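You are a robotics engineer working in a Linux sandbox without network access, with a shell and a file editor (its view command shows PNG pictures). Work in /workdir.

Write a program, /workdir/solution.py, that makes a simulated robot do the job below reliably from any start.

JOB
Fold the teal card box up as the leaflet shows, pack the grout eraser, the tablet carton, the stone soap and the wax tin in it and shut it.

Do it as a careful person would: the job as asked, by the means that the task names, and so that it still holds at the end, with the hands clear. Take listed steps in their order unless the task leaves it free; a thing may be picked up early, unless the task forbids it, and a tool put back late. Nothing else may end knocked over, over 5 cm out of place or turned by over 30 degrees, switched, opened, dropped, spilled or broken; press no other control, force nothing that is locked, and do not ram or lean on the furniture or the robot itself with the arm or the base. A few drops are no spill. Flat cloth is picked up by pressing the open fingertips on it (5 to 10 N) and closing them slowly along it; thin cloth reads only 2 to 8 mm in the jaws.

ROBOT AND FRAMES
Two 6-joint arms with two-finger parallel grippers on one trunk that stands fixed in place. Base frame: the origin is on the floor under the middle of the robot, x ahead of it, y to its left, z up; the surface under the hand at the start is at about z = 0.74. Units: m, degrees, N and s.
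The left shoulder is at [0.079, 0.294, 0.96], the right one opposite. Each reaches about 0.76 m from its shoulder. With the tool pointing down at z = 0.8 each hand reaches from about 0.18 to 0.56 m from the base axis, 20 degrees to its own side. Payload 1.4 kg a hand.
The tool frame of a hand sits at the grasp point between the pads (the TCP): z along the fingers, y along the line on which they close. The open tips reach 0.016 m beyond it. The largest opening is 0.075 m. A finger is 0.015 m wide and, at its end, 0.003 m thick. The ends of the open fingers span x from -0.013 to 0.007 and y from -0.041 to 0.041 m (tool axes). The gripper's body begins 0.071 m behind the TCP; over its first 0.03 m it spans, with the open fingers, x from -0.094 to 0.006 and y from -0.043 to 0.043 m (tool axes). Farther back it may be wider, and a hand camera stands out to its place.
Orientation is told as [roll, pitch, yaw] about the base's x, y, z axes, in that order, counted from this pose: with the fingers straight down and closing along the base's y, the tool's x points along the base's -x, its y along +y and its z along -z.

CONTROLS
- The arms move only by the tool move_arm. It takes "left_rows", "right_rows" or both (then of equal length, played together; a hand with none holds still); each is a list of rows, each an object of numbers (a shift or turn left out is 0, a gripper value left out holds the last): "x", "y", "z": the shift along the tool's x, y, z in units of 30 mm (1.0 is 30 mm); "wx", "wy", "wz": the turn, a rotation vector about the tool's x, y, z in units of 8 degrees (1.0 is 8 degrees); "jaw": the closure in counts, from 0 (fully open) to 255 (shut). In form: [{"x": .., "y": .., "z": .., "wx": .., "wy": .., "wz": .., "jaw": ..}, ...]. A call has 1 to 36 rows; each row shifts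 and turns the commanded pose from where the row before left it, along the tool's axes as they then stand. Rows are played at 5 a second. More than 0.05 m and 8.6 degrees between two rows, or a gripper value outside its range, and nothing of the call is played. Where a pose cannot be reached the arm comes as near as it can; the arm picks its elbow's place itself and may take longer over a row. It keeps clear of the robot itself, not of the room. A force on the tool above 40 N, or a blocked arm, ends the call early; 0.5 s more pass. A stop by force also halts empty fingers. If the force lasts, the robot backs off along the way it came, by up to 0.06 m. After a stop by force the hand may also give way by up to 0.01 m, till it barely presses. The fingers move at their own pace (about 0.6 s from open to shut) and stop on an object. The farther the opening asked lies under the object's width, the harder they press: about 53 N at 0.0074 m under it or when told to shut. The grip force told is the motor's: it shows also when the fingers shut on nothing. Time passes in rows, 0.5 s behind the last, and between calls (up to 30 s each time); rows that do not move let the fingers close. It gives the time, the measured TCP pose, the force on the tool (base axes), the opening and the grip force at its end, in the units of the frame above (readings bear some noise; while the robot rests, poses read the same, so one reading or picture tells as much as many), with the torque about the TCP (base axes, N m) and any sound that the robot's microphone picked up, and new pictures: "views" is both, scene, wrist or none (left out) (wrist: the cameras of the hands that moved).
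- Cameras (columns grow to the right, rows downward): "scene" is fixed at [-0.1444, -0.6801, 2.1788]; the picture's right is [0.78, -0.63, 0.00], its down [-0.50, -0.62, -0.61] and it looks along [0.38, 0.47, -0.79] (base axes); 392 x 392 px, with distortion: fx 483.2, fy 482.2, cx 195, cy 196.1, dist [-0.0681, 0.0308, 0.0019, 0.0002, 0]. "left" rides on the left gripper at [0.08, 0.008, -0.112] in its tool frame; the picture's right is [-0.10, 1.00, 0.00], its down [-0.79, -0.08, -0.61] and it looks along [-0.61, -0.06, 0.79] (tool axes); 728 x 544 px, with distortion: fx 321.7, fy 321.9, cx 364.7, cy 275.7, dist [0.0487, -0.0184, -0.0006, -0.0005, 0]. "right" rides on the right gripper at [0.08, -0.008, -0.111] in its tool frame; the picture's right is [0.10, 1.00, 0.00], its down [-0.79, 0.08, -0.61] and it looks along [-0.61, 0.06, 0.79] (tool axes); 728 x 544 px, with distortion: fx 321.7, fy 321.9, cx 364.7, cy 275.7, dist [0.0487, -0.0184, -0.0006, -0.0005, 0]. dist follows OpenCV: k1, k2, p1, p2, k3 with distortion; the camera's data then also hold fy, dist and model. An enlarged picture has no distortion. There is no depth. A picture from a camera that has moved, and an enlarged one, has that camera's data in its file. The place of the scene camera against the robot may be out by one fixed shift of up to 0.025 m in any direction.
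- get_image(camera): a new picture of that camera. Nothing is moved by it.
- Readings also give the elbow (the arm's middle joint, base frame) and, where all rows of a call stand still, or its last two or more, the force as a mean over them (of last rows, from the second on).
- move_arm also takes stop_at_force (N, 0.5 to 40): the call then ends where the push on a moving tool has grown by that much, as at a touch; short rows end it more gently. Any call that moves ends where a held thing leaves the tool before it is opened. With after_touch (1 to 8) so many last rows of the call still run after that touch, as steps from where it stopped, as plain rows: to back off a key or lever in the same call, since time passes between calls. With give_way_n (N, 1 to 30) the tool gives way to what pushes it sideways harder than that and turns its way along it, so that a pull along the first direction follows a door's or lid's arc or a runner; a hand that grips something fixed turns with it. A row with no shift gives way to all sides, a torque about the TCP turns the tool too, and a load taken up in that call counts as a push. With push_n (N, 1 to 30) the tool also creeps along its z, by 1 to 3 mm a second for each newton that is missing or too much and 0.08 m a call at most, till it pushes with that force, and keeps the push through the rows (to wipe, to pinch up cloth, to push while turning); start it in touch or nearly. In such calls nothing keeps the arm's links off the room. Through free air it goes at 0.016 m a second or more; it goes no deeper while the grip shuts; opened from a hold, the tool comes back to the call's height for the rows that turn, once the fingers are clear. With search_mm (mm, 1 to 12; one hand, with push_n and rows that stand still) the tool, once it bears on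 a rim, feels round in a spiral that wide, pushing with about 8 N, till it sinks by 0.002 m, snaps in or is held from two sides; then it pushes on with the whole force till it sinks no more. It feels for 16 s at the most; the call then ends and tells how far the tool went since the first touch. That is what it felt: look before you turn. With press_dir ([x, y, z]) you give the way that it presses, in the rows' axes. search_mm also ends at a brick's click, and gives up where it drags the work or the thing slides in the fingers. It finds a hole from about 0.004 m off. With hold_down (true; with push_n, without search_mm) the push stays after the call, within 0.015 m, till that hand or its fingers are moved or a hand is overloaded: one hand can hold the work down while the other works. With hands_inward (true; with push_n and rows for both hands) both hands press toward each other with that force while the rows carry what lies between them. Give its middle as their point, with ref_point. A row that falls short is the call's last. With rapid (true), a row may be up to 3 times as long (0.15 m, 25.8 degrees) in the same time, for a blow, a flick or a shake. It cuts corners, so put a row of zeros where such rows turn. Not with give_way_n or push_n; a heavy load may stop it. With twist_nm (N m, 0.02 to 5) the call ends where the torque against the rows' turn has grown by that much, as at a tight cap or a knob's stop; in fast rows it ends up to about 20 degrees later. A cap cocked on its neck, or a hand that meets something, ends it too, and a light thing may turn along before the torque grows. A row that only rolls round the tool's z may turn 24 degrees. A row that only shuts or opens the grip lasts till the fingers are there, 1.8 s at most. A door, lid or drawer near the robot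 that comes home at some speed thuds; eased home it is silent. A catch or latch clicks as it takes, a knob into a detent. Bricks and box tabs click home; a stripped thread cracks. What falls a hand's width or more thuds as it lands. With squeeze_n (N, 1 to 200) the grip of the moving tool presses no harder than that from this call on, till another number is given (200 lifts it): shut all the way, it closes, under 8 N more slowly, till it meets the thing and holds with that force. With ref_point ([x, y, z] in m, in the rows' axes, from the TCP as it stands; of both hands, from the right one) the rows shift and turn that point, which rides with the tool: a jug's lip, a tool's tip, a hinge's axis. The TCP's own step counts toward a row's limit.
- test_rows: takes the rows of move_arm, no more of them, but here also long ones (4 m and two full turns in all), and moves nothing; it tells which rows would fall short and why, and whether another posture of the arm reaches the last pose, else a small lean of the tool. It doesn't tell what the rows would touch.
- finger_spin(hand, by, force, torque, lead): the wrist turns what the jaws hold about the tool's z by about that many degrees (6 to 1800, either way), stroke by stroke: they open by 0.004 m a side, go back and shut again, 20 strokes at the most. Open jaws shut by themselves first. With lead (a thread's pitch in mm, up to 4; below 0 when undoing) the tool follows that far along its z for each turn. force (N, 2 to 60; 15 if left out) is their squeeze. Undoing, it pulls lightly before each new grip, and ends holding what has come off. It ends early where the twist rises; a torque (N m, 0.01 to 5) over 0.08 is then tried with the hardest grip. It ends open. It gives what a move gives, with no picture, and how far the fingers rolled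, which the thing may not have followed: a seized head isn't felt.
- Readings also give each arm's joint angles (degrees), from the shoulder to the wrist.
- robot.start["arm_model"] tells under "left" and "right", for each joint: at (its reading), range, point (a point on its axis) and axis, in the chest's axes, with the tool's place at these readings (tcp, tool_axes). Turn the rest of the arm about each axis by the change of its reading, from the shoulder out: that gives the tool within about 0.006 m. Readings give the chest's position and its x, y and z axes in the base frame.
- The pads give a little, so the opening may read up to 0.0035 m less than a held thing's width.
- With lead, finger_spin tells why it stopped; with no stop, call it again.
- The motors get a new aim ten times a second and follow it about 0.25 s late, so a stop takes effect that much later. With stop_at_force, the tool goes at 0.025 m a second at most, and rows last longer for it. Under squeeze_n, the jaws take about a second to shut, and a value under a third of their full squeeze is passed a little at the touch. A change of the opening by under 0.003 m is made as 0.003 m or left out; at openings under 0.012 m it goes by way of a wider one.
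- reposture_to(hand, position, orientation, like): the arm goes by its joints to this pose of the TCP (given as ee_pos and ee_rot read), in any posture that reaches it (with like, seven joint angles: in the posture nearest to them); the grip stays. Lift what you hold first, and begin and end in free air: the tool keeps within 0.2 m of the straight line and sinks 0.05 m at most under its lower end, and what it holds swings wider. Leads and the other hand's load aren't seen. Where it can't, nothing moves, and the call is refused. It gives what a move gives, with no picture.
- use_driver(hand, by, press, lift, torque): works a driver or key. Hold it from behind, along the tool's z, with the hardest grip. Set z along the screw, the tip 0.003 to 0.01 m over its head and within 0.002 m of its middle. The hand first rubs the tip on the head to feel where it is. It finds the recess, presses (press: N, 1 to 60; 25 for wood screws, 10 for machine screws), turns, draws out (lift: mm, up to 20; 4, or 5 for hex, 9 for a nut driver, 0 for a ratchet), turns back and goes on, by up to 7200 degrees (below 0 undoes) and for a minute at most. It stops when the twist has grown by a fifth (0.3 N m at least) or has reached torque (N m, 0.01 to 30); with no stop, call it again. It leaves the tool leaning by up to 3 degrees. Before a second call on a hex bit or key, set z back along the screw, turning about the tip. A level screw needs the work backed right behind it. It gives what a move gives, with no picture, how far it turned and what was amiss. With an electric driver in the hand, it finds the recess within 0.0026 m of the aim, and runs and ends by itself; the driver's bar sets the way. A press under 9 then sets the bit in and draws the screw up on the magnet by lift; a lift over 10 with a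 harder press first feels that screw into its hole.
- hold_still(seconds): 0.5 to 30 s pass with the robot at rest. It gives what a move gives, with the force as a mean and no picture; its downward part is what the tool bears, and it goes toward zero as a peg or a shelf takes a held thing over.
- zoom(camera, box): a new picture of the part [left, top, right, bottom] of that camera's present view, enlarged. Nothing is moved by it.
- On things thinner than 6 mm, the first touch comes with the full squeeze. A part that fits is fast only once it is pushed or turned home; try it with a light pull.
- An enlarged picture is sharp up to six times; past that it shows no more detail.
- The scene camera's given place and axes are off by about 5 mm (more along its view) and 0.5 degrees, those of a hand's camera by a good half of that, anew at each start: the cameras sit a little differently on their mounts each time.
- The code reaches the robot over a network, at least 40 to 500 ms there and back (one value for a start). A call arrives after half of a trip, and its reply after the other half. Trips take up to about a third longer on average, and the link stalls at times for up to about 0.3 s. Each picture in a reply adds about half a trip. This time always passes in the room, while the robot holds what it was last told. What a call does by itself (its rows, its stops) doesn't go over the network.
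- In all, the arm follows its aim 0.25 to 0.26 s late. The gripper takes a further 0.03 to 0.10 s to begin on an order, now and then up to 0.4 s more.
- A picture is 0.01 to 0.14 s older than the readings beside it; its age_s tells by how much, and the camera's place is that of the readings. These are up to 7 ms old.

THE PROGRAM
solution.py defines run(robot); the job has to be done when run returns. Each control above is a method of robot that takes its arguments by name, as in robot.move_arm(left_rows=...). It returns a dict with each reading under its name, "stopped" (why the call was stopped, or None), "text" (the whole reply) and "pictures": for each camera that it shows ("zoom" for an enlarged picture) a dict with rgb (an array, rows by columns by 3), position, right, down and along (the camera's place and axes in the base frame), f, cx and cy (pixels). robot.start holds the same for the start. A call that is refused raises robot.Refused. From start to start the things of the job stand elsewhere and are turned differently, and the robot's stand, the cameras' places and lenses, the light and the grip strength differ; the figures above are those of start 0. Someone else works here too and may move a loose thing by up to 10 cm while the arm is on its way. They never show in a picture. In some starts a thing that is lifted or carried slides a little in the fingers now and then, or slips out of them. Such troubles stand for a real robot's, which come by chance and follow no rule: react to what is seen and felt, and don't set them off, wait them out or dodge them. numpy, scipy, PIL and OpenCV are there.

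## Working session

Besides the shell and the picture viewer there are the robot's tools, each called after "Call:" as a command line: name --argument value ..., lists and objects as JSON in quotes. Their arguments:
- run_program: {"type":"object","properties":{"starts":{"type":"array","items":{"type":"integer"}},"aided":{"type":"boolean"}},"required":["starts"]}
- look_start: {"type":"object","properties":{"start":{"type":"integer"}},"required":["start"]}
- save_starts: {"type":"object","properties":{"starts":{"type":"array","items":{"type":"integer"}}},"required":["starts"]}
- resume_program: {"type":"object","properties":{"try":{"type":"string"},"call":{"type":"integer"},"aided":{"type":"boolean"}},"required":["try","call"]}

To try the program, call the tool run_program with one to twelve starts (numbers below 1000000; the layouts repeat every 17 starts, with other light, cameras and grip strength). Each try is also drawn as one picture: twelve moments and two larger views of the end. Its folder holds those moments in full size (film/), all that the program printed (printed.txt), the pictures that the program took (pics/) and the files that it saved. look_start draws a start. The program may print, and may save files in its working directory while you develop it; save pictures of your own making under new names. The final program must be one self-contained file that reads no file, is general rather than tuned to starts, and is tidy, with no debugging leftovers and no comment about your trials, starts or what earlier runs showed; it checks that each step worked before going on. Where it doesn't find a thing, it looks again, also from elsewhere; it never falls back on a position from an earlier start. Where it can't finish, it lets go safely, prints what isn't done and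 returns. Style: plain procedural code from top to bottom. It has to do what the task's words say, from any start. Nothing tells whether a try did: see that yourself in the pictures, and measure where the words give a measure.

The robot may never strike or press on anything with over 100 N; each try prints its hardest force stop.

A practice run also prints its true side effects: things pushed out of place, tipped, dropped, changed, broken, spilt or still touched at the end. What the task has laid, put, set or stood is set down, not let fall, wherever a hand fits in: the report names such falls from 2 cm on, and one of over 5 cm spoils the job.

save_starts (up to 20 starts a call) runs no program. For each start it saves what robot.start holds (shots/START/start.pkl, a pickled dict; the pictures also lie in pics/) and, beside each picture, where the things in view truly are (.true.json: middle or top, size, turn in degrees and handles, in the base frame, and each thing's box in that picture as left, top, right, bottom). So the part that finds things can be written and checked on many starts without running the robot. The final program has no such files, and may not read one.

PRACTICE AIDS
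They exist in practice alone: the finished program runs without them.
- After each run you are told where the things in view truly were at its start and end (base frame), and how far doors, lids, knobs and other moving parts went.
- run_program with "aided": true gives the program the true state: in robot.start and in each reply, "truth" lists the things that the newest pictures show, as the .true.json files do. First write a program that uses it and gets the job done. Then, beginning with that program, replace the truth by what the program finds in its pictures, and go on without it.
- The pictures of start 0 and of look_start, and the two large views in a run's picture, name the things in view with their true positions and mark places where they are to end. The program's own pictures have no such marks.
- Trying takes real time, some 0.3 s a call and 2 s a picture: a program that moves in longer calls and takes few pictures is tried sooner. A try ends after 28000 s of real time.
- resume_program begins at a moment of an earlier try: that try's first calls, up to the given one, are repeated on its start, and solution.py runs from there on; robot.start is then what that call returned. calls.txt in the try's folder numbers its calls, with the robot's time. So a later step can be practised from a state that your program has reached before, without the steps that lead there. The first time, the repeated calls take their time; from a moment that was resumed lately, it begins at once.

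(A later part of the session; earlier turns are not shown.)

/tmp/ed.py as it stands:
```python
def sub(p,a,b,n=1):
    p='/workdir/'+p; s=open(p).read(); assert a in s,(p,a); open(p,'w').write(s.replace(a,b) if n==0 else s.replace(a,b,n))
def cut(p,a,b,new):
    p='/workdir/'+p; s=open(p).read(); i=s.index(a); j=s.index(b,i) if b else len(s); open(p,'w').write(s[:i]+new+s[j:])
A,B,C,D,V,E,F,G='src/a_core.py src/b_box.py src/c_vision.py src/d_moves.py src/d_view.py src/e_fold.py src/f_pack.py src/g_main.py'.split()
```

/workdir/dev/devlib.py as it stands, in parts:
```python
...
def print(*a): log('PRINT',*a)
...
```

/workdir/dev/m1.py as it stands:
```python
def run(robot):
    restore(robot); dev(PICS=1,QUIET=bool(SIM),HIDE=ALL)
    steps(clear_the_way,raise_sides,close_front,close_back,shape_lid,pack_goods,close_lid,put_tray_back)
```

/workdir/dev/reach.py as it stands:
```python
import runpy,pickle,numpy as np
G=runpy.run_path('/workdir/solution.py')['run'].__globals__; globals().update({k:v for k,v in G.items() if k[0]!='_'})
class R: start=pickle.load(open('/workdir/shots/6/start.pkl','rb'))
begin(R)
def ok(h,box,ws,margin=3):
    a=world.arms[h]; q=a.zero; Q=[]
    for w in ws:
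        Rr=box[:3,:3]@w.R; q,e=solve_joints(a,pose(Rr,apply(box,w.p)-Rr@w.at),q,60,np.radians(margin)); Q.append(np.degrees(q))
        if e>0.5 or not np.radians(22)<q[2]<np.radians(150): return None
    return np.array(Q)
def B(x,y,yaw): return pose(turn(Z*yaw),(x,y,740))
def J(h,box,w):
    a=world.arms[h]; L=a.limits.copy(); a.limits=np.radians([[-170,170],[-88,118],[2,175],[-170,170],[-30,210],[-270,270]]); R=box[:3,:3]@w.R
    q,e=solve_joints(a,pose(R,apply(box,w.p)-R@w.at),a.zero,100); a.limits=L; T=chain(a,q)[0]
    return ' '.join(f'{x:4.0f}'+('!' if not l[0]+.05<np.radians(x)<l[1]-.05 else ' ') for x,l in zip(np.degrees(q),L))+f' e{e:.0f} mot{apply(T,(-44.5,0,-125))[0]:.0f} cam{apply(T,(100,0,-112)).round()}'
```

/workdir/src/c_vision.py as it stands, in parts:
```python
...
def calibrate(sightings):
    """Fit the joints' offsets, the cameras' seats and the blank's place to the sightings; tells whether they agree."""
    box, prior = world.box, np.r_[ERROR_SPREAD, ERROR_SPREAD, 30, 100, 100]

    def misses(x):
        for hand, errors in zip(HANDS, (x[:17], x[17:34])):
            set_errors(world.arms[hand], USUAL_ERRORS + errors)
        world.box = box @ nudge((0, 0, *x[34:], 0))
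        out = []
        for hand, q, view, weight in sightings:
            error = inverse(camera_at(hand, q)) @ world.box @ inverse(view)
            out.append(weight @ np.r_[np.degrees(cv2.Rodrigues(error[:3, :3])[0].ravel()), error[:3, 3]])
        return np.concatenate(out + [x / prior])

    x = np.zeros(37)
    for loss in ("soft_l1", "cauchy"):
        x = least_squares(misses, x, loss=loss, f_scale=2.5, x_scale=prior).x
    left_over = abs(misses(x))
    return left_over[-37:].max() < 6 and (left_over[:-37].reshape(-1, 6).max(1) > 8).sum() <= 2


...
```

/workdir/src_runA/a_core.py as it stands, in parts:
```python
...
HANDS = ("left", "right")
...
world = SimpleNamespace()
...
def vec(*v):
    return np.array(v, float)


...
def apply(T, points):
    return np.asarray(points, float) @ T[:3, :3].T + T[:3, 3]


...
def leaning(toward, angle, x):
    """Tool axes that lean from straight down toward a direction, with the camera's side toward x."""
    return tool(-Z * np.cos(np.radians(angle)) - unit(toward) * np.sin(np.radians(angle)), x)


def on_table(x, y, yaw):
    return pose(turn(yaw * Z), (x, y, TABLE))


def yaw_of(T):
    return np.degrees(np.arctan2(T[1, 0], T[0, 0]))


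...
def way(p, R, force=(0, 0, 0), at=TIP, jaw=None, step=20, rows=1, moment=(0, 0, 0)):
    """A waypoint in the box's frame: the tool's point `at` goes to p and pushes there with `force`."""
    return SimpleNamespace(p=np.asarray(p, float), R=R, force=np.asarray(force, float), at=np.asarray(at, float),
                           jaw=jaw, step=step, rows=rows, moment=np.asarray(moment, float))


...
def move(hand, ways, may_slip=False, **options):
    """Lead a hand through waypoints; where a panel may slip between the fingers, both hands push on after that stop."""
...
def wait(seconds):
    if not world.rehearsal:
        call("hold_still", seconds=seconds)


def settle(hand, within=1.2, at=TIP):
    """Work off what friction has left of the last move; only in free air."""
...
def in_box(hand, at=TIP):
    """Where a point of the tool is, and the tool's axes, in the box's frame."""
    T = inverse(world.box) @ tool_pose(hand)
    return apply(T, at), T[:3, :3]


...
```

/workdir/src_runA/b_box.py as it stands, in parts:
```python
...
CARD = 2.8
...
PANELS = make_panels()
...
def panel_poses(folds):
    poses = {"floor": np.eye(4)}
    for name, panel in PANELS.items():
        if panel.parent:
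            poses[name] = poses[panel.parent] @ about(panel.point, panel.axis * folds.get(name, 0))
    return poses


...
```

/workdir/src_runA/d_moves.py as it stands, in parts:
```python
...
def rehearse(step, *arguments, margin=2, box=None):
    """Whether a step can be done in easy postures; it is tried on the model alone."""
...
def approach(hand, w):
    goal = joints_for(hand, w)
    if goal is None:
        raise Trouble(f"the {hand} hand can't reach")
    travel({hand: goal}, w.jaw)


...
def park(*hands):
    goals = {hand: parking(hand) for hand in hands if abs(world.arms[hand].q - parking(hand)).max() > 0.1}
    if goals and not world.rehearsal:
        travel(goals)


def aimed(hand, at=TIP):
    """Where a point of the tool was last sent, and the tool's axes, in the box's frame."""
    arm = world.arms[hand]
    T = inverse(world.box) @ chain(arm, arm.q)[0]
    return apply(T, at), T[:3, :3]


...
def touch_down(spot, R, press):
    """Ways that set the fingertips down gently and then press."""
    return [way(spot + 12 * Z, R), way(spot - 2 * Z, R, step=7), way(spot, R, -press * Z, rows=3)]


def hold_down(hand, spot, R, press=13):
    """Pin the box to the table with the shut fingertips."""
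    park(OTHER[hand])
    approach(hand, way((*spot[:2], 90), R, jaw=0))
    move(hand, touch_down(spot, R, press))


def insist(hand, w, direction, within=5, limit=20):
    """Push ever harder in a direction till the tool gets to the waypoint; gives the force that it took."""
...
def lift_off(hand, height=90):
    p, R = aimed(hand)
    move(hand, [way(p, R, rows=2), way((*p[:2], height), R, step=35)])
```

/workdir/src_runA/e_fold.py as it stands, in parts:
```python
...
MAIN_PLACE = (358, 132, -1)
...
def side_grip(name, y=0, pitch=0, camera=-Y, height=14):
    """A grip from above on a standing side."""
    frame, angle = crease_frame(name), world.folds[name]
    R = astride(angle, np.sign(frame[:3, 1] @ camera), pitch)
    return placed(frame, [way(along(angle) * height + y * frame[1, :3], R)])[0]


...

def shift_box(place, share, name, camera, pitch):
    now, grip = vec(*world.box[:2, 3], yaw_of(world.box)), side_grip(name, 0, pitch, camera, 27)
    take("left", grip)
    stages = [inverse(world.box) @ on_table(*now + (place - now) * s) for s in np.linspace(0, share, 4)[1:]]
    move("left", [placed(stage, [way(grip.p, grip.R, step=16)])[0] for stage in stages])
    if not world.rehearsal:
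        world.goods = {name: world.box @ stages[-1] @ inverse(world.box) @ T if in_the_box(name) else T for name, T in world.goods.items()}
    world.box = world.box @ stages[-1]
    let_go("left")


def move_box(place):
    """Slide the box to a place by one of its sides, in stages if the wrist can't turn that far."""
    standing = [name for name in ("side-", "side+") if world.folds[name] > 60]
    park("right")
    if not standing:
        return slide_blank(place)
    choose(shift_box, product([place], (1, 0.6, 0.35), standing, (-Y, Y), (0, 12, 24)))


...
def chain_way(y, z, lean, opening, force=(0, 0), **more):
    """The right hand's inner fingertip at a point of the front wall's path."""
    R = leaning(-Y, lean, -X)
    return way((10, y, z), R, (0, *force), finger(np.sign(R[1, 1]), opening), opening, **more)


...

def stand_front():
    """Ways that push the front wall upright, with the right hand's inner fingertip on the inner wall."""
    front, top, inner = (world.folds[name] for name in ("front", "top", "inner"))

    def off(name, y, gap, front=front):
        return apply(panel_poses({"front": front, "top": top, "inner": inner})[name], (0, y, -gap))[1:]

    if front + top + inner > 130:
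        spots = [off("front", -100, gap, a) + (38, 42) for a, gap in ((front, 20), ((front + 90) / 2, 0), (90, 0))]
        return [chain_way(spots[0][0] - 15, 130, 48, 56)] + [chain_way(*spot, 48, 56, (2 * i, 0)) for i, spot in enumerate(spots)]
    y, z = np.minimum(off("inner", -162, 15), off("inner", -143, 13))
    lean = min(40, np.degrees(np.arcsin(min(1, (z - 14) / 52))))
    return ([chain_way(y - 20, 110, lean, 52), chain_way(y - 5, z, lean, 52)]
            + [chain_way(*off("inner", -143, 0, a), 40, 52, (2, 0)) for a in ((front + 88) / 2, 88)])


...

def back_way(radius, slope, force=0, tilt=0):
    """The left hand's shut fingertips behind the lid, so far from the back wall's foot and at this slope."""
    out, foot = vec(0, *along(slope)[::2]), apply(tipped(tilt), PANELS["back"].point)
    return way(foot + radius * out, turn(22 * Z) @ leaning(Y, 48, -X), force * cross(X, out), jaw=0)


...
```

```bash
cd /workdir; cat dev/devlib.py; cat dev/mk.sh dev/rep.sh; cat dev/n5.py; cat src/b_box.py
```

```text
# ---- dev helpers
import pickle, time, builtins
np.set_printoptions(precision=1,suppress=True,linewidth=220)
SIM=None
import faulthandler
def watchdog(s): faulthandler.dump_traceback_later(s,exit=True,file=open('watchdog.txt','w'))
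def snap(tag='',**k):
    if SIM: SIM.snap(tag,**k)
def print(*a): log('PRINT',*a)
def log(*a,**k):
    with open('log.txt','a') as f: builtins.print(*a,file=f)
LIMIT=4000
class Wrap:
    def __init__(s,robot,n=0): s._r=robot; s.n=n; s.start=robot.start; s.Refused=robot.Refused; s.t0=time.time(); watchdog(200)
    def __getattr__(s,name):
        f=getattr(s._r,name)
        def g(**kw):
            watchdog(420); r=f(**kw); s.n+=1; watchdog(200)
            if time.time()-s.t0>LIMIT: raise SystemExit('real time limit')
            x=[l for l in r.get('text','').split('\n') if l and not l.startswith(('t:','left_','right_','chest','left joints allow','right joints allow','truth','stops so far'))]
            if x and name!='get_image': log('   TEXT',' / '.join(x)[:420])
            for t in r.get('truth',[]): world.truth[t['name'].replace('teal card box ','')]=t|{'n':s.n}
            return r
        return g
SHORT={'left side':'side-','right side':'side+','left front ear':'front ear-','right front ear':'front ear+','left back ear':'back ear-','right back ear':'back ear+','front wall':'front','wall top':'top','inner wall':'inner','back wall':'back','lid':'lid'}
def tname(n):
    if n in SHORT: return SHORT[n]
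    if 'wing' in n: return 'wing-' if 'left' in n else 'wing+'
    return 'flap' if 'flap' in n else n
def tfolds(): return {tname(n):t['now'] for n,t in world.truth.items() if 'now' in t}
def tbox():
    b=world.truth['teal card box']; return pose(turn([0,0,b['yaw']]),[b['centre'][0]*1000,b['centre'][1]*1000,740])
def tstate():
    b=world.truth['teal card box']; d=inverse(world.box)@world.gauge@tbox() if hasattr(world,'gauge') else np.eye(4)
    return f"box {d[0,3]:.0f},{d[1,3]:.0f},{turn_of(d[:3,:3])[2]:.0f} z{b['centre'][2]*1000-741:.0f} t{b['tilt']} "+' '.join(f"{tname(n).replace('front ear','fe').replace('back ear','be')}:{t['now']:.0f}{'' if t['n']==world.robot.n else '?'}" for n,t in sorted(world.truth.items()) if 'now' in t and abs(t['now'])>1.5 and not(tname(n) in HIDE and abs(t['now']-91)<6))
def dev_obstacles():
    t=world.truth.get('grey goods tray')
    if t: world.tray=world.gauge@on_table(t['centre'][0]*1000,t['centre'][1]*1000,t['yaw'])
    world.goods=tgoods(); note_obstacles()
def sync(): world.box=world.gauge@tbox(); world.folds=dict.fromkeys(PANELS,0.)|tfolds()
def sh(n): return n.replace('front ear','fe').replace('back ear','be')
_survey=survey; FALLBACK=True
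def survey(*a):
    was=tstate(); world.worked=a; world.tag='survey'; world.shares=[]
    if SIM:
        world.live=sorted({*world.live,*a}); park('right'); sync()
        for q in nearest_first('left',islice(viewpoints('left',apply(world.box,box_points(world.folds))),2*PICS)): travel({'left':q},0)
        sync(); err=''
    else:
        try: _survey(*a)
        except Trouble as t: log('VISIONFAIL',t); raise
        d=inverse(world.box)@world.gauge@tbox(); T=tfolds(); e={n:world.folds[n]-T.get(n,0) for n in PANELS}; e['top']+=e.pop('inner')
        err=f"err {d[0,3]:.1f},{d[1,3]:.1f},{yaw_of(d):.1f} "+' '.join(f'{sh(n)}{v:+.0f}' for n,v in e.items() if abs(v)>4.5)+' sh '+','.join(f'{s:.2f}' for s in world.shares)
        if FALLBACK and (np.linalg.norm(d[:2,3])>9 or any(abs(e.get(n,0))>20 for n in a if n!='top')): log('VISIONFAIL'); sync()
    log('  SURVEY',tbox()[:2,3].round(),round(yaw_of(tbox())),was,'|',err,'t',world.reply['t'],'n',world.robot.n)
    if not SIM: dump(f'n{world.robot.n}')
_fit_box=fit_box
def fit_box(*a):
    r=_fit_box(*a); vars(world).setdefault('shares',[]).append(r[1]); return r
_look=look
def look(camera,q=None,jaw=None):
    if SIM:
        if q is not None: travel({camera:q},jaw)
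        return None
    s=_look(camera,q,jaw)
    if camera in HANDS:
        d=dict(n=world.robot.n,tag=getattr(world,'tag',''),worked=getattr(world,'worked',()),live=world.live,hand=camera,q=true_joints(camera),camera=inverse(s.view),tool=tool_pose(camera),position=s.picture['position'],picture={k:v for k,v in s.picture.items() if k!='rgb'},
          was=(world.box,dict(world.folds)),truth=dict(world.truth),gauge=getattr(world,'gauge',np.eye(4)),opening=world.reply[camera+'_opening'])
        with open('shots.pkl','ab') as f: pickle.dump(d,f)
    return s
_find_blank=find_blank; _find_goods=find_goods; _find_tray=find_tray; _offset_seen=offset_seen
def find_blank():
    world.tag='cal'; which()
    if SIM: world.box=tbox(); world.gauge=np.eye(4); park('left','right'); sync(); return
    _find_blank(); world.gauge=world.box@inverse(tbox()); log('gauge',turn_of(world.gauge[:3,:3]),world.box[:3,3]-tbox()[:3,3],'t',world.reply['t'])
def gerr(names):
    T=tgoods(); return ' '.join(f"{n.split()[1]}{(world.goods[n]-T[n])[:2,3].round()}{0 if 'tin' in n else (yaw_of(world.goods[n])-yaw_of(T[n])+90)%180-90:.0f}" for n in names if n in T and n in world.goods)
def find_goods(*names):
    world.tag='tray'
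    if SIM: world.goods.update({n:tgoods()[n] for n in names}); note_obstacles()
    else: _find_goods(*names)
    log('  GOODS',gerr(names),'|',gstate(names),'t',world.reply['t'],'n',world.robot.n)
def find_tray():
    if SIM: dev_obstacles(); return log('  TRAY',world.tray[:2,3].round(),round(yaw_of(world.tray)))
    _find_tray(); t=world.truth.get('grey goods tray')
    if t: log('  TRAY',(world.tray[:3,3]-apply(world.gauge,np.array(t['centre'])*1000))[:2].round(),round((yaw_of(world.tray)-t['yaw']+90)%180-90),'true',np.round(t['centre'][:2],3)*1000,t['yaw'])
def offset_seen(hand,name,frame):
    if world.rehearsal: return _offset_seen(hand,name,frame)
    world.tag='hover'; r=None if SIM else _offset_seen(hand,name,frame); o=inverse(world.box@frame)@tgoods()[name]; true=vec(*o[:2,3],0),0 if 'tin' in name else (yaw_of(o)+90)%180-90
    log('  OFFSET',name,r and (r[0][:2].round(1),round(r[1])),'true',o[:3,3].round(1),round(true[1]),'tilt',world.truth[name].get('tilt')); return true if SIM else r
def dump(name): pickle.dump({k:v for k,v in vars(world).items() if k!='robot'}|{'n':world.robot.n,'reply':world.reply|{'pictures':{}}},open(('/tmp/sim/' if SIM else '')+f'ck_{name}.pkl','wb'))
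PICS=0; HIDE=()
def dev_begin(robot):
    world.truth={t['name'].replace('teal card box ',''):t|{'n':0} for t in robot.start.get('truth',[])}; begin(Wrap(robot))
def ckpt(name):
    if SIM: SIM.save(name)
    log('CKPT',name,world.robot.n,'t',world.reply['t'],'real',round(time.time()-world.robot.t0))
    dump(name)
def restore(robot,f=None,local=None):
    """f: remote checkpoint(s) 'NNN/name' (the start is found from the arm model); local: replica checkpoint"""
    if SIM and not local or not SIM and not f:
        dev_begin(robot); find_blank(); return
    if SIM: SIM.load(local); d=pickle.load(open(f'/tmp/sim/ck_{local}.pkl','rb'))
    else:
        import glob
        C=[pickle.load(open(p,'rb')) for g in f.split() for p in glob.glob('/workdir/runs/%s*/ck_%s.pkl'%tuple(g.split('/')))]
        d=min(C,key=lambda d:sum(np.abs(np.array(d['reply'][h+'_ee_pos'])-robot.start[h+'_ee_pos']).sum() for h in HANDS)+abs(d['reply']['t']-robot.start['t'])/100)
    world.robot=Wrap(robot,d.pop('n')); vars(world).update(dict(live=[n for n,a in d['folds'].items() if abs(a)>3],clicks=0,goods={},tray=None,tray_home=None)|d); world.rehearsal=0
_move=move; SPLIT=False; VIEW=None; QUIET=False
def move(h,ways,**kw):
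    import sys
    if world.rehearsal: return _move(h,ways,**kw)
    fr=sys._getframe(1); tag=fr.f_code.co_name
    k=SPLIT if SPLIT and len(ways)>1 else len(ways)
    for i in range(0,len(ways),k):
        part=ways[i:i+k]; w=part[-1]
        try: _move(h,part,**kw)
        finally:
            p,R=in_box(h,w.at); s=f"{h[0]} {w.p.round()} e{(p-w.p).round()} r{turn_of(R@w.R.T).round()} F{(world.box[:3,:3].T@world.reply[h+'_force']).round()} w{world.reply[h+'_opening']*1000:.0f} g{world.reply[h+'_gripper_force']:.0f}".replace('. ',' ').replace('.]',']').replace('-0','0')
            if QUIET and SIM: SIM.quiet()
            if not QUIET: log(world.robot.n,tag,' '.join(s.split()).replace('[ ','['),'|',tstate(),'|',SIM.touch(True) if SIM else '')
            if VIEW is not None: snap(f'{world.robot.n} {tag}',**VIEW)
_together=together
def together(l,r):
    try: _together(l,r)
    finally:
        if not world.rehearsal and not QUIET:
            log(world.robot.n,'both',*[f"{w.p.round()} e{(in_box(h,w.at)[0]-w.p).round()}" for h,w in (('left',l[-1]),('right',r[-1]))],'|',tstate(),'|',SIM.touch(True) if SIM else '')
            if VIEW is not None: snap(f'{world.robot.n} both',**VIEW)
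def dev(**k): globals().update(k)
def pic(*cams):
    for c in cams: world.reply=world.reply|world.robot.get_image(camera=c)
def gf(h): return f"g{world.reply[h+'_gripper_force']:.0f} o{world.reply[h+'_opening']*1000:.1f}"
LAY=[(411,209),(420,203),(368,155),(356,309),(412,160),(415,184),(367,-4),(403,191),(413,131),(437,148),(511,164),(435,204),(414,162),(477,55),(358,127),(504,168),(440,210)]
def which():
    if not hasattr(world,'layout'): world.layout=int(np.linalg.norm(np.array(LAY)-tbox()[:2,3],axis=1).argmin())
    return world.layout
def safe(f,*a,**k):
    try: f(*a,**k); return True
    except Trouble as e: log('TROUBLE',f.__name__,a,e); back_off()
def tgoods(): return {n:world.gauge@pose(turn(t['yaw']*Z),(t['centre'][0]*1000,t['centre'][1]*1000,t['centre'][2]*1000-GOODS[n].size[2]/2)) for n,t in world.truth.items() if n in GOODS}
def gstate(names=GOODS):
    B=inverse(world.gauge@tbox()); return ' '.join(f"{n.split()[1]}{(B@T)[:3,3].round()}{yaw_of(B@T):.0f}t{world.truth[n].get('tilt')}" for n,T in tgoods().items() if n in names)
ALL=('front','top','inner','front ear+','front ear-','back ear+','back ear-','side+','side-')
def steps(*fs):
    for f in fs:
        try: f()
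        except Trouble as t: log('FAILED',f.__name__,t); back_off(); return
        ckpt(f.__name__)
    park(*HANDS); wait(3); log('END',tstate())
#!/bin/bash
cd /workdir; cat src/[a-y]_*.py dev/devlib.py "$@" > solution.py; python3 -m py_compile solution.py
#!/bin/bash
# rep.sh experiment [sim args]
cd /workdir; dev/mk.sh $1; shift; timeout 550 python3 dev/sim.py ${@:-1 335 340 -82} 2>&1 | sed -E 's/ (stone soap|wax tin|grout eraser|tablet carton)\/floor:[0-9]+//g; s/ w-[23] g[23][0-9]//; s/ front\/fe.:[0-9]+//g; s/ z-?0 t0//' | cut -c1-${W:-220}
import os
def run(robot):
    restore(robot); dev(SPLIT=1,QUIET=not os.environ.get('V'),HIDE=('side+','side-','front ear+','front ear-'),VIEW=dict(eye=(1,-.15,.25),at=(0,-50,50),span=230))
    e=eval(os.environ.get('ERR','0,0,0,0')); world.box=world.box@pose(turn(e[3]*Z),e[:3]); safe(lock_front); wait(3); log(tstate())
# ---------------------------------------------------------------- the box

CARD = 2.8


def mirrored(half):
    return half + [(-x, y) for x, y in half[::-1]]


def make_panels():
    """Each panel of the flat blank: its parent, a point on its crease, the crease's direction and its outline."""
    panels = {
        "floor": (None, None, None, mirrored([(86.5, -66.5), (86.5, 66.5)])),
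        "front": ("floor", (0, -66.5), -X, mirrored([(88.3, -111.8), (88.3, -66.5)])),
        "top": ("front", (0, -111.8), -X, mirrored([(83.7, -118.4), (84, -111.8)])),
        "inner": ("top", (0, -118.4), -X, mirrored([(29.3, -161.6), (32.5, -164.6), (62.7, -164.6), (66, -161.6),
                                                    (80.7, -161.6), (83.7, -118.4)])),
        "back": ("floor", (0, 66.5), X, mirrored([(86.5, 66.5), (86.5, 112)])),
        "lid": ("back", (0, 112), X, mirrored([(82.7, 112), (82.7, 234.5)])),
        "flap": ("lid", (0, 234.5), X, mirrored([(77, 234.5), (65.2, 270.8)])),
    }
    for s, mark in ((1, "+"), (-1, "-")):
        for name, parent, point, axis, outline in (
                ("side", "floor", (86.5, 0), -s * Y, [(86.5, -63.3), (131.4, -63.3), (131.4, 63.3), (86.5, 63.3)]),
                ("front ear", "side" + mark, (110, -63.3), -X,
                 [(90, -121.8), (119.5, -121.8), (129.6, -101.3), (129.6, -63.3), (90, -63.3)]),
                ("back ear", "side" + mark, (110, 63.3), X,
                 [(90, 63.3), (129.5, 63.3), (129.5, 95.2), (119.5, 115.3), (90, 115.3)]),
                ("wing", "lid", (82.2, 185), -s * Y, [(82.7, 118), (89.5, 119.8), (97, 125), (103.7, 132.2), (111.5, 144),
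                                                    (118.7, 158.4), (118.7, 213), (82.7, 227.8)])):
            panels[name + mark] = (parent, (s * point[0], point[1]), axis, [(s * x, y) for x, y in outline][::s])
    return {name: SimpleNamespace(parent=parent, point=point and vec(*point, CARD / 2), axis=axis,
                                  outline=np.array(outline, float), corners=np.c_[outline, [CARD / 2] * len(outline)],
                                  top=point and np.c_[[np.sign(point[0]) * 129.6] * 12, point[1] + axis[0] * np.linspace(4, 36, 12), [CARD / 2] * 12],
                                  length=parent and (np.subtract(outline, point) @ cross(Z, axis)[:2]).max())
            for name, (parent, point, axis, outline) in panels.items()}


PANELS = make_panels()
SLOTS = [np.array([(s * 29.3, -62.4), (s * 29.3, -57.5), (s * 66.1, -57.5), (s * 66.1, -62.4)][::s]) for s in (1, -1)]


def panel_poses(folds):
    poses = {"floor": np.eye(4)}
    for name, panel in PANELS.items():
        if panel.parent:
            poses[name] = poses[panel.parent] @ about(panel.point, panel.axis * folds.get(name, 0))
    return poses


def crease_frame(name, folds=None):
    """The middle of a crease, with x across it as if its panel lay flat and z toward the inside of the box."""
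    panel = PANELS[name]
    axes = np.stack([cross(Z, panel.axis), -panel.axis, Z], 1)
    return panel_poses(world.folds if folds is None else folds)[panel.parent] @ pose(axes, panel.point)


def along(angle):
    """The direction of a panel folded by this angle, in its crease's frame."""
    return vec(np.cos(np.radians(angle)), 0, np.sin(np.radians(angle)))


def box_points(folds):
    """Points round the edges of all panels, in the box's frame."""
    poses = panel_poses(folds)
    rims = {name: rim(panel.outline, 20)[0] for name, panel in PANELS.items()}
    return np.vstack([apply(poses[name], np.c_[points, np.full(len(points), CARD)]) for name, points in rims.items()])


def within(outline, points):
    """Which of the points lie within the outline."""
    a, b = outline[:, None], np.roll(outline, -1, 0)[:, None]
    x, y = points[..., 0].ravel(), points[..., 1].ravel()
    straddles = (a[..., 1] > y) != (b[..., 1] > y)
    beyond = x < a[..., 0] + (y - a[..., 1]) * (b[..., 0] - a[..., 0]) / (b[..., 1] - a[..., 1] + 1e-9)
    return ((straddles & beyond).sum(0) % 2 == 1).reshape(points.shape[:-1])


def rim(outline, spacing):
    """Points along an anticlockwise outline, with the outward direction at each."""
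    points, outward = [], []
    for a, b in zip(outline, np.roll(outline, -1, 0)):
        length = np.linalg.norm(b - a)
        along = (b - a) / length
        for s in np.arange(2.5, length - 2, spacing):
            points.append(a + along * s)
            outward.append((along[1], -along[0]))
    return np.array(points), np.array(outward)


def is_cut(points, outward):
    """Which rim points lie on a cut edge rather than on a crease."""
    return ~np.any([within(panel.outline, points + 4.5 * outward) for panel in PANELS.values()], 0)


def blank_rim():
    parts = [rim(outline, 3) for outline in [panel.outline for panel in PANELS.values()] + SLOTS]
    points, outward = map(np.vstack, zip(*parts))
    free = is_cut(points, outward)
    free[-len(parts[-1][0]) * 2:] = True
    return np.c_[points[free], np.full(free.sum(), CARD)], np.c_[outward[free], np.zeros(free.sum())]


def make_rims():
    parts = [rim(panel.outline, 5) for panel in PANELS.values()]
    points, outward = map(np.vstack, zip(*parts))
    panel = np.repeat(range(len(parts)), [len(part[0]) for part in parts])
    return SimpleNamespace(panel=panel, points=np.c_[points, 0 * panel], outward=np.c_[outward, 0 * panel], cut=is_cut(points, outward))


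RIMS = make_rims()
```

```bash
cd /workdir; cat > /tmp/e1.py <<'E'
exec(open('/tmp/ed.py').read())
sub(C,"""    return left_over[-37:].max() < 6 and (left_over[:-37].reshape(-1, 6).max(1) > 8).sum() <= 2""",
"""    fitting = [sighting[0] for sighting, miss in zip(sightings, left_over[:-37].reshape(-1, 6)) if miss.max() < 8]
    return left_over[-37:].max() < 6 and min(map(fitting.count, HANDS)) > 2 and len(fitting) > 0.6 * len(sightings)""")
sub(E,"""def shift_box(place, share, name, camera, pitch):
    now, grip = vec(*world.box[:2, 3], yaw_of(world.box)), side_grip(name, 0, pitch, camera, 27)""",
"""def shift_box(place, share, y, name, camera, pitch):
    now, grip = vec(*world.box[:2, 3], yaw_of(world.box)), side_grip(name, y, pitch, camera, 27)""")
sub(E,"""product([place], (1, 0.6, 0.35), standing, (-Y, Y), (0, 12, 24)))""","""product([place], (1, 0.6, 0.35, 0.15), (0, 35, -35), standing, (-Y, Y), (0, 12, 24, -12)))""")
E
python3 /tmp/e1.py
cat > dev/mv.py <<'E'
exec(open('/workdir/dev/reach.py').read())
import builtins,sys,time,os; print=builtins.print
S={'side+':80,'side-':80}; FE=S|{'front ear+':86,'front ear-':86}; LK={k:90 for k in FE}|{'front':90,'top':90,'inner':90}; BE=LK|{'back ear+':86,'back ear-':86}; BK=BE|{'back':33,'lid':8,'wing+':93,'wing-':93}
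world.box=np.eye(4); world.reply=world.reply|{'left_opening':0.04}
world.folds=dict.fromkeys(PANELS,0.)|BK
opts=list(product([vec(*MAIN_PLACE)], (1, 0.6, 0.35, 0.15), (0, 35, -35), ('side-','side+'), (-Y, Y), (0, 12, 24, -12)))
for y in (270,300,330):
  for x in (305,290,275,260,245):
    t=time.time()
    o=next((o for o in opts if rehearse(shift_box,*o,box=on_table(x,y,-90))),None)
    print(x,y,o and o[1:],round(time.time()-t,1))
E
timeout 400 python3 dev/mv.py
```

```text
Traceback (most recent call last):
  File "/workdir/dev/mv.py", line 10, in <module>
    o=next((o for o in opts if rehearse(shift_box,*o,box=on_table(x,y,-90))),None)
  File "/workdir/dev/mv.py", line 10, in <genexpr>
    o=next((o for o in opts if rehearse(shift_box,*o,box=on_table(x,y,-90))),None)
                               ~~~~~~~~^^^^^^^^^^^^^^^^^^^^^^^^^^^^^^^^^^^^
  File "/workdir/solution.py", line 819, in rehearse
    step(*arguments)
    ~~~~^^^^^^^^^^^^
TypeError: shift_box() takes 5 positional arguments but 6 were given
```

```bash
cd /workdir; dev/mk.sh dev/m1.py; timeout 400 python3 dev/mv.py
```

```text
305 270 (1, 0, 'side-', array([-0., -1., -0.]), -12) 0.0
290 270 (1, 0, 'side-', array([-0., -1., -0.]), -12) 0.0
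275 270 (1, 0, 'side-', array([-0., -1., -0.]), -12) 0.0
260 270 (1, 0, 'side-', array([-0., -1., -0.]), -12) 0.0
245 270 (1, 35, 'side-', array([-0., -1., -0.]), -12) 0.1
305 300 (1, 0, 'side-', array([-0., -1., -0.]), -12) 0.0
290 300 (1, 0, 'side-', array([-0., -1., -0.]), -12) 0.0
275 300 (1, 0, 'side-', array([-0., -1., -0.]), -12) 0.0
260 300 (1, 0, 'side-', array([-0., -1., -0.]), -12) 0.0
245 300 (1, 35, 'side-', array([-0., -1., -0.]), -12) 0.1
305 330 (1, 0, 'side-', array([-0., -1., -0.]), -12) 0.1
290 330 (1, 0, 'side-', array([-0., -1., -0.]), -12) 0.0
275 330 (1, 0, 'side-', array([-0., -1., -0.]), -12) 0.0
260 330 (1, 0, 'side-', array([-0., -1., -0.]), -12) 0.0
245 330 (1, 35, 'side-', array([-0., -1., -0.]), -12) 0.1
```

```bash
cd /workdir; for s in 54 52; do echo == $s; grep -n -E "lock_front|insist|heard|SURVEY|PRINT" runs/049_start$s/log.txt | sed -n '/lock_front/,$p' | head -24 | cut -c1-260 | sed -E 's/ z-?0 t0//'; done
```

```text
== 54
93:216 lock_front r [10 -34 32] e[-1 -4 -12] r[-1 0 0] F[-1 -1 4] w46 g1 | box 1,-1,0 inner:34 be-:-12 be+:-13 top:99 | 
94:217 insist r [10 -36 22] e[-1 -4 -16] r[-1 0 0] F[-1 -3 6] w34 g2 | box 1,-1,0 inner:48 be-:-12 be+:-13 top:98 | 
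95:218 insist r [10 -43 15] e[-1 -4 -13] r[-1 0 0] F[-2 -5 6] w26 g9 | box 1,-1,0 inner:60 be-:-12 be+:-13 top:98 | 
96:219 lock_front r [10 -63 14] e[0 -4 -10] r[-1 0 0] F[3 3 -2] w8 g37 | box 1,-1,0 inner:110 be-:-12 be+:-13 top:70 | 
97:220 lock_front r [10 -63 10] e[-1 -5 -10] r[-1 0 0] F[1 1 18] w8 g37 | box 1,-1,0 inner:110 be-:-12 be+:-13 top:70 | 
98:221 lock_front r [9 -67 64] e[5 -2 0] r[0 -1 0] F[-2 -4 -1] w44 g0 | box 1,-1,0 inner:108 be-:-12 be+:-13 top:70 | 
99:222 lock_front r [9 -67 58] e[3 -2 1] r[-1 0 0] F[0 -2 1] w0 g43 | box 1,-1,0 inner:108 be-:-12 be+:-13 top:70 | 
100:227 lock_front r [9 -67 48] e[0 -1 -1] r[0 0 0] F[1 0 15] w0 g43 | box 1,-1,0 inner:108 be-:-12 be+:-13 top:70 | 
103:  SURVEY [350. 131.] -11 box 1,-1,0 z1 t0 front:51 inner:63 be-:-12 be+:-13 top:52 | err 1.3,0.3,-0.2 fe++12 fe-+15 sh 0.63 t 513.1 n 235
106:239 lock_front r [10 -34 32] e[-5 -10 -3] r[-2 1 1] F[0 0 1] w46 g2 | box 1,0,-0 z1 t0 front:54 inner:75 be-:-12 fe-:106 be+:-13 fe+:98 top:48 | 
107:PRINT Trouble with locking the front wall: stopped in row 15 (right hand): the held thing left the tool; the commanded pose is now the measured one.
116:  SURVEY [350. 131.] -11 box 1,0,-0 z1 t0 front:51 inner:63 be-:-12 fe-:97 be+:-13 top:48 | err 0.7,-1.1,0.0 fe++12 fe-+5 sh 0.55 t 541.2 n 252
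119:256 lock_front r [10 -34 32] e[-5 -8 -3] r[-1 2 1] F[0 0 0] w44 g4 | box 0,1,0 z1 t0 front:58 inner:84 be-:-12 fe-:113 be+:-13 fe+:109 top:39 | 
120:PRINT Trouble with locking the front wall: stopped in row 15 (right hand): the held thing left the tool; the commanded pose is now the measured one.
129:  SURVEY [350. 133.] -11 box 0,1,0 z1 t0 front:51 inner:63 be-:-12 be+:-13 top:41 | err 3.0,0.1,0.9 front+10 top-10 sh 0.64 t 569.1 n 269
131:273 lock_front r [10 -34 32] e[-4 -13 -9] r[-3 0 1] F[-3 -6 11] w46 g4 | box 3,-1,1 front:51 inner:76 be-:-12 fe-:121 be+:-13 fe+:112 top:47 | 
132:274 insist r [10 -36 22] e[-4 -11 -1] r[-2 1 1] F[-3 -10 11] w41 g55 | box 3,0,1 z1 t1 front:65 inner:111 be-:-12 fe-:128 be+:-13 top:9 | 
133:275 insist r [10 -43 15] e[-3 -3 17] r[1 2 1] F[-5 -16 16] w41 g55 | box 4,1,2 z8 t7 back:7 front:66 inner:112 be-:-12 fe-:128 be+:-14 top:8 | 
134:276 insist r [10 -43 15] e[-3 -3 14] r[0 2 2] F[-1 -10 20] w41 g55 | box 5,1,2 z7 t6 back:6 front:67 inner:111 be-:-12 fe-:128 be+:-14 top:8 | 
135:277 insist r [10 -43 15] e[-3 -3 12] r[1 2 2] F[-3 -11 22] w41 g55 | box 5,2,2 z6 t5 back:6 front:68 inner:111 be-:-12 fe-:129 be+:-14 top:7 | 
136:278 lock_front r [10 -63 14] e[-2 7 18] r[3 2 2] F[1 -1 7] w41 g55 | box 5,2,2 z8 t6 back:6 front:70 inner:111 be-:-12 fe-:129 be+:-14 top:6 | 
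137:279 lock_front r [10 -63 10] e[-2 -1 8] r[0 1 1] F[-1 -2 25] w43 g13 | box 5,2,2 front:68 inner:99 be-:-12 fe-:129 be+:-14 top:20 | 
138:280 lock_front r [8 -63 64] e[4 -2 -3] r[-1 -1 0] F[-1 -1 -1] w44 g0 | box 5,2,2 front:51 inner:65 be-:-12 be+:-14 top:27 | 
139:281 lock_front r [8 -63 58] e[3 -20 2] r[-5 -1 0] F[2 -1 4] w3 g56 | box 5,2,2 front:28 inner:62 be-:-12 be+:-14 top:37 | 
== 52
51:146 lock_front r [10 -34 32] e[1 -1 -10] r[-1 0 0] F[-3 -2 5] w46 g2 | box -1,0,-1 inner:35 be-:-12 be+:-13 top:98 | 
52:147 insist r [10 -36 22] e[0 0 -14] r[0 0 0] F[-2 -1 6] w35 g1 | box -1,0,-1 inner:48 be-:-12 be+:-13 top:98 | 
53:148 insist r [10 -43 15] e[0 0 -12] r[0 0 0] F[-2 -3 5] w26 g5 | box -1,0,-1 inner:61 be-:-12 be+:-13 top:97 | 
54:149 lock_front r [10 -63 14] e[1 1 -8] r[0 0 0] F[3 3 -2] w8 g45 | box -1,0,-1 inner:110 be-:-12 be+:-13 top:70 | 
55:150 lock_front r [10 -63 10] e[0 0 -9] r[0 0 0] F[1 2 17] w9 g14 | box -1,0,-1 inner:109 be-:-12 be+:-13 top:71 | 
56:151 lock_front r [10 -62 64] e[5 -4 -1] r[0 0 0] F[-1 -2 -1] w44 g0 | box -1,0,-1 inner:104 be-:-12 be+:-13 top:75 | 
57:152 lock_front r [10 -62 58] e[3 -4 -2] r[-1 0 0] F[2 1 0] w0 g43 | box -1,0,-1 inner:104 be-:-12 be+:-13 top:75 | 
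58:   TEXT heard: click, click
59:157 lock_front r [10 -62 48] e[1 -2 -1] r[-1 0 0] F[2 1 16] w0 g43 | box -1,0,-1 inner:98 be-:-12 be+:-13 top:81 | 
62:  SURVEY [354. 136.] -1 box -1,0,-1 inner:98 be-:-12 be+:-13 top:81 | err -0.4,0.4,-1.0 top-38 sh 0.66 t 383.4 n 165
70:  SURVEY [353. 137.] 0 box -1,1,-0 z1 t0 inner:97 top:82 | err -0.1,1.1,-0.9  sh 0.53 t 468.4 n 183
81:  SURVEY [355. 133.] 1 box 2,-3,0 back:37? inner:97 lid:8? top:82 | err 1.6,0.8,-0.2  sh 0.59 t 504.9 n 202
86:  SURVEY [297. 303.] -90 box -1,-2,-1 back:36 inner:97 top:82 | err -1.0,3.1,-0.6  sh 0.50 t 521.8 n 210
89:  SURVEY [289. 304.] -90 box -2,-5,-1 back:32 inner:97? wing-:92 top:82 | err -1.9,1.9,-0.3  sh 0.62 t 569.9 n 218
92:  SURVEY [285. 306.] -90 box -4,-2,-0 back:32 inner:97? wing-:92 wing+:92 top:82 | err -1.3,2.8,-0.1  sh 0.56 t 618.5 n 226
96:  SURVEY [354. 145.] -1 box -1,10,-1 back:32 inner:97 wing-:92? wing+:92 top:82 | err 0.8,-0.3,-0.8  sh 0.64 t 635.1 n 234
99:  SURVEY [353. 142.] -1 box -0,-3,-1 back:33 inner:97? wing-:92 flap:60 wing+:92 top:82 | err -0.3,0.0,-0.8  sh 0.62 t 658.3 n 242
109:  SURVEY [353. 143.] -1 box -0,1,-1 back:33 inner:97 wing-:92 flap:60? wing+:92? top:82 | err -0.2,1.2,-0.6  sh 0.68 t 694.3 n 266
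118:  SURVEY [353. 142.] -1 box -0,0,-1 back:33 inner:97 wing-:92? flap:60? wing+:92 top:82 | err 0.3,0.5,-0.6  sh 0.65 t 729.0 n 290
127:  SURVEY [353. 143.] -1 box 0,1,-1 back:33 inner:97 wing-:92? flap:60? wing+:92? top:82 | err -0.4,1.2,-0.6  sh 0.63 t 760.5 n 311
136:  SURVEY [353. 139.] -2 box -0,-3,-2 back:32 inner:97 wing-:92? flap:60? wing+:92? top:82 | err -0.6,0.7,-0.9  sh 0.64 t 795.6 n 335
143:345 insist r [0 -40 82] e[2 -1 4] r[0 0 0] F[-3 -7 -1] w0 g35 | box -1,4,0 back:90 inner:97 wing-:92 lid:62 flap:117 wing+:92? top:82 | 
149:  SURVEY [353. 142.] -1 box -1,4,0 back:87 inner:97 wing-:92 lid:95 flap:85 wing+:92 top:82 | err -1.0,0.9,0.0 be++14 be-+13 sh 0.38,0.46 t 853.2 n 362
```

```bash
cd /workdir; for d in runs/049_start*; do echo == $d; grep -E "lock_front r \[[0-9]+ -[0-9]+ (48|10|64)\]|heard: click" $d/log.txt | head -4 | cut -c1-150 | sed -E 's/ z-?0 t0//; s/ be.:-?[0-9]+//g; s/lock_front r//; s/box [-0-9,]+//'; done
```

```text
== runs/049_start51
144  [10 -63 10] e[-1 -2 -10] r[0 0 0] F[2 1 17] w9 g10 |  inner:107 top:73 | 
145  [9 -64 64] e[3 -2 2] r[0 0 0] F[1 -1 0] w44 g0 |  inner:104 top:75 | 
   TEXT heard: click, click
151  [9 -64 48] e[1 0 -2] r[0 0 0] F[-2 -3 14] w0 g38 |  top:82 | 
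== runs/049_start52
150  [10 -63 10] e[0 0 -9] r[0 0 0] F[1 2 17] w9 g14 |  inner:109 top:71 | 
151  [10 -62 64] e[5 -4 -1] r[0 0 0] F[-1 -2 -1] w44 g0 |  inner:104 top:75 | 
   TEXT heard: click, click
157  [10 -62 48] e[1 -2 -1] r[-1 0 0] F[2 1 16] w0 g43 |  inner:98 top:81 | 
== runs/049_start54
220  [10 -63 10] e[-1 -5 -10] r[-1 0 0] F[1 1 18] w8 g37 |  inner:110 top:70 | 
221  [9 -67 64] e[5 -2 0] r[0 -1 0] F[-2 -4 -1] w44 g0 |  inner:108 top:70 | 
227  [9 -67 48] e[0 -1 -1] r[0 0 0] F[1 0 15] w0 g43 |  inner:108 top:70 | 
279  [10 -63 10] e[-2 -1 8] r[0 1 1] F[-1 -2 25] w43 g13 |  front:68 inner:99 fe-:129 top:20 | 
== runs/049_start56
187  [10 -63 10] e[-2 -2 -10] r[0 0 0] F[2 2 18] w9 g13 |  inner:102 top:79 | 
188  [8 -64 64] e[4 -2 0] r[0 0 0] F[4 5 0] w44 g0 |  inner:100 top:79 | 
   TEXT heard: click, click
194  [8 -64 48] e[0 -3 -3] r[-1 0 0] F[-2 -3 16] w0 g46 |  inner:98 top:81 | 
== runs/049_start57
158  [10 -63 10] e[0 0 -11] r[0 0 0] F[0 0 17] w8 g39 |  inner:110 top:71 | 
159  [10 -62 64] e[4 -2 0] r[0 0 0] F[-2 -3 -2] w44 g0 |  inner:104 top:74 | 
   TEXT heard: click, click
165  [10 -62 48] e[0 1 -3] r[0 0 0] F[-2 -3 14] w0 g43 |  inner:98 top:81 | 
== runs/049_start59
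177  [10 -63 10] e[-1 -1 -11] r[0 0 0] F[1 1 16] w9 g13 |  inner:108 top:73 | 
178  [9 -63 64] e[5 -3 0] r[-1 0 0] F[4 4 -1] w44 g0 |  inner:104 top:75 | 
   TEXT heard: click, click
184  [9 -63 48] e[0 -1 -3] r[-1 0 0] F[-1 -1 15] w0 g46 |  inner:98 top:81 | 
== runs/049_start60
141  [10 -63 10] e[-1 1 -10] r[0 0 0] F[0 -2 18] w9 g14 |  inner:108 top:72 | 
142  [9 -61 64] e[4 -3 1] r[0 0 0] F[-2 -3 0] w44 g0 |  inner:103 top:75 | 
   TEXT heard: click, click
146  [9 -61 48] e[-2 -1 -2] r[0 0 0] F[2 2 18] w0 g41 |  inner:98 top:82 | 
== runs/049_start61
== runs/049_start63
208  [10 -63 10] e[-2 -2 -8] r[0 1 0] F[2 1 17] w8 g38 |  inner:109 top:71 | 
209  [8 -64 64] e[14 8 -2] r[2 -3 0] F[-2 -1 1] w44 g0 |  inner:104 top:75 | 
   TEXT heard: click, click
228  [10 -63 10] e[-8 -3 -8] r[-1 2 0] F[0 -1 17] w9 g12 |  inner:101 top:80 | 
== runs/049_start64
207  [10 -63 10] e[-2 0 -10] r[0 0 0] F[1 0 17] w9 g12 |  inner:108 top:73 | 
208  [8 -62 64] e[1 -3 -2] r[-1 0 0] F[0 0 -2] w44 g0 |  inner:104 top:75 | 
   TEXT heard: click, click
213  [8 -62 48] e[0 1 -1] r[0 0 0] F[1 1 15] w0 g46 |  inner:98 top:81 | 
== runs/049_start66
166  [10 -63 10] e[0 -2 -8] r[-1 0 0] F[-2 -2 19] w9 g34 |  inner:109 top:71 | 
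167  [10 -64 64] e[5 -4 -1] r[0 0 0] F[-2 -2 -1] w44 g0 |  inner:104 top:74 | 
   TEXT heard: click, click
173  [10 -64 48] e[0 -1 0] r[0 0 0] F[-1 -2 15] w0 g40 |  inner:98 top:81 | 
== runs/049_start71
178  [10 -63 10] e[-1 -2 -7] r[0 1 0] F[0 1 19] w8 g37 |  inner:109 top:71 | 
179  [9 -64 64] e[2 -2 0] r[0 0 0] F[-1 -2 -1] w44 g0 |  inner:104 top:74 | 
   TEXT heard: click, click
183  [9 -64 48] e[-1 0 1] r[0 0 0] F[3 1 17] w0 g43 |  inner:98 top:81 | grep: runs/049_start61/log.txt: No such file or directory
```

```bash
cd /workdir; cat > /tmp/e2.py <<'E'
exec(open('/tmp/ed.py').read())
cut(E,"def stand_front():","def back_way(", '''def off_chain(name, y, gap, front):
    """The y and z of a point before a panel of the front's chain, with the front wall at this angle."""
    return apply(panel_poses(world.folds | {"front": front})[name], (0, y, -gap))[1:]


def roll_over():
    """Ways on which the inner fingertip pushes the front upright by its inner wall and rolls that over the ears."""
    front = world.folds["front"]
    y, z = np.minimum(off_chain("inner", -162, 15, front), off_chain("inner", -143, 13, front))
    lean = min(40, np.degrees(np.arcsin(min(1, (z - 14) / 52))))
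    ways = [chain_way(y - 20, 110, lean, 52), chain_way(y - 5, z, lean, 52)]
    ways += [chain_way(*off_chain("inner", -143, 0, angle), 40, 52, (2, 0)) for angle in ((front + 88) / 2, 88)]
    stops = (-51, 75, 40, 52, (4, -2)), (-39, 64, 38, 52, (3, -5)), (-34, 49, 30, 52, (1, -7.5)), (-34, 32, 22, 46, (0.5, -9))
    return ways + [chain_way(*stop, rows=2) for stop in stops if stop[1] < ways[-1].p[2]]


def roll_again():
    """Ways for a front that is curled already: the outer fingertip keeps it upright while the inner comes down."""
    front = world.folds["front"]
    spots = [off_chain("front", -98, gap, angle) + (38, 42) for angle, gap in ((front, 20), ((front + 90) / 2, 0), (90, 0))]
    return ([chain_way(spots[0][0] - 15, 130, 48, 56)]
            + [chain_way(*spot, 48, 56, (3 * i, 0), rows=2) for i, spot in enumerate(spots)]
            + [chain_way(-30, 56, 36, 47, (6, -2), rows=2), chain_way(-31, 36, 22, 41, (4, -7), rows=2)])


def pinch_front():
    """Pinch the inner wall against the front wall and draw it down, so that its tabs come over their slots."""
    move("right", [chain_way(-50, 14, 0, 17, (2, -5), rows=2), chain_way(-63, 14, 0, 0, (1, -2), rows=3)], may_slip=True)
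    move("right", [chain_way(-63, 14, 0, 0, (1, -4)), chain_way(-63, 10, 0, 0, (1, -18), rows=4)], may_slip=True, squeeze_n=10)
    p, R = in_box("right")[0], aimed("right")[1]
    move("right", [way(p, R, -8 * Z, rows=2), way(p, R, -4 * Z, jaw=44, rows=3), way((10, -62, 64), R)], squeeze_n=200)


def press_top(y):
    """Press on the front wall's top with the shut fingertips."""
    over, R = vec(10, y, 64), leaning(-Y, 0, -X)
    move("right", [way(over, R, jaw=0, rows=2), way(over - 6 * Z, R)])
    settle("right")
    move("right", touch_down(over - 16 * Z, R, 17)[1:])
    wait(2)
    lift_off("right", 64)


def lock_front():
    """Push the front over the ears, roll its inner wall down, pinch it in and press till the tabs click."""
    hold_down("left", vec(0, 24, CARD), leaning(Y, 38, -X), 15)
    ways = roll_again() if sum(world.folds[name] for name in ("front", "top", "inner")) > 130 else roll_over()
    approach("right", ways[0])
    move("right", ways[1:], may_slip=True)
    force = insist("right", chain_way(-36, 22, 12, 34, (1, -9)), -Z, 4, 17)
    insist("right", chain_way(-43, 15, 3, 25, (2, -force)), -Z, 4, 17)
    pinch_front()
    for y in (-62, -58, None, -61, -65):
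        if y is None:
            move("right", [chain_way(-42, 64, 0, 40), chain_way(-43, 22, 0, 30, (2, -4), step=12)], may_slip=True)
            pinch_front()
        else:
            press_top(y)
        if world.clicks or world.rehearsal:
            break
    lift_off("right")
    park("right")
    lift_off("left")
    world.folds.update(front=90, top=90, inner=90)


''')
E
python3 /tmp/e2.py; sed -n '/^def cut/,/^$/p' /tmp/ed.py; grep -n "def back_way" src/e_fold.py
for e in 0,0,0,0 0,-4,0,0 0,4,0,0 0,0,4,0 0,0,-4,0; do echo ERR $e; ERR=$e W=160 dev/rep.sh dev/n5.py 1 358 132 -1 side+=90 side-=90 fe+=86 fe-=86 front=51 top=52 inner=63 | tail -4; done
```

```text
def cut(p,a,b,new):
    p='/workdir/'+p; s=open(p).read(); i=s.index(a); j=s.index(b,i) if b else len(s); open(p,'w').write(s[:i]+new+s[j:])
A,B,C,D,V,E,F,G='src/a_core.py src/b_box.py src/c_vision.py src/d_moves.py src/d_view.py src/e_fold.py src/f_pack.py src/g_main.py'.split()
280:def back_way(radius, slope, force=0, tilt=0):
ERR 0,0,0,0
   TEXT heard: click
box 0,0,0 front:90 inner:90 top:90
 sim 48 s real 10 s
ERR 0,-4,0,0
   TEXT heard: click
box 0,4,-0 front:89 inner:91 fe-:129 side-:73 top:91
 sim 48 s real 9 s
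ERR 0,4,0,0
   TEXT heard: click
box 0,-3,0 front:90 inner:90 top:90
 sim 47 s real 9 s
ERR 0,0,4,0
   TEXT heard: click
box -1,0,0 front:90 inner:90 top:90
 sim 49 s real 11 s
ERR 0,0,-4,0
   TEXT heard: click
box 1,1,-0 front:90 inner:90 top:90
 sim 48 s real 11 s
```

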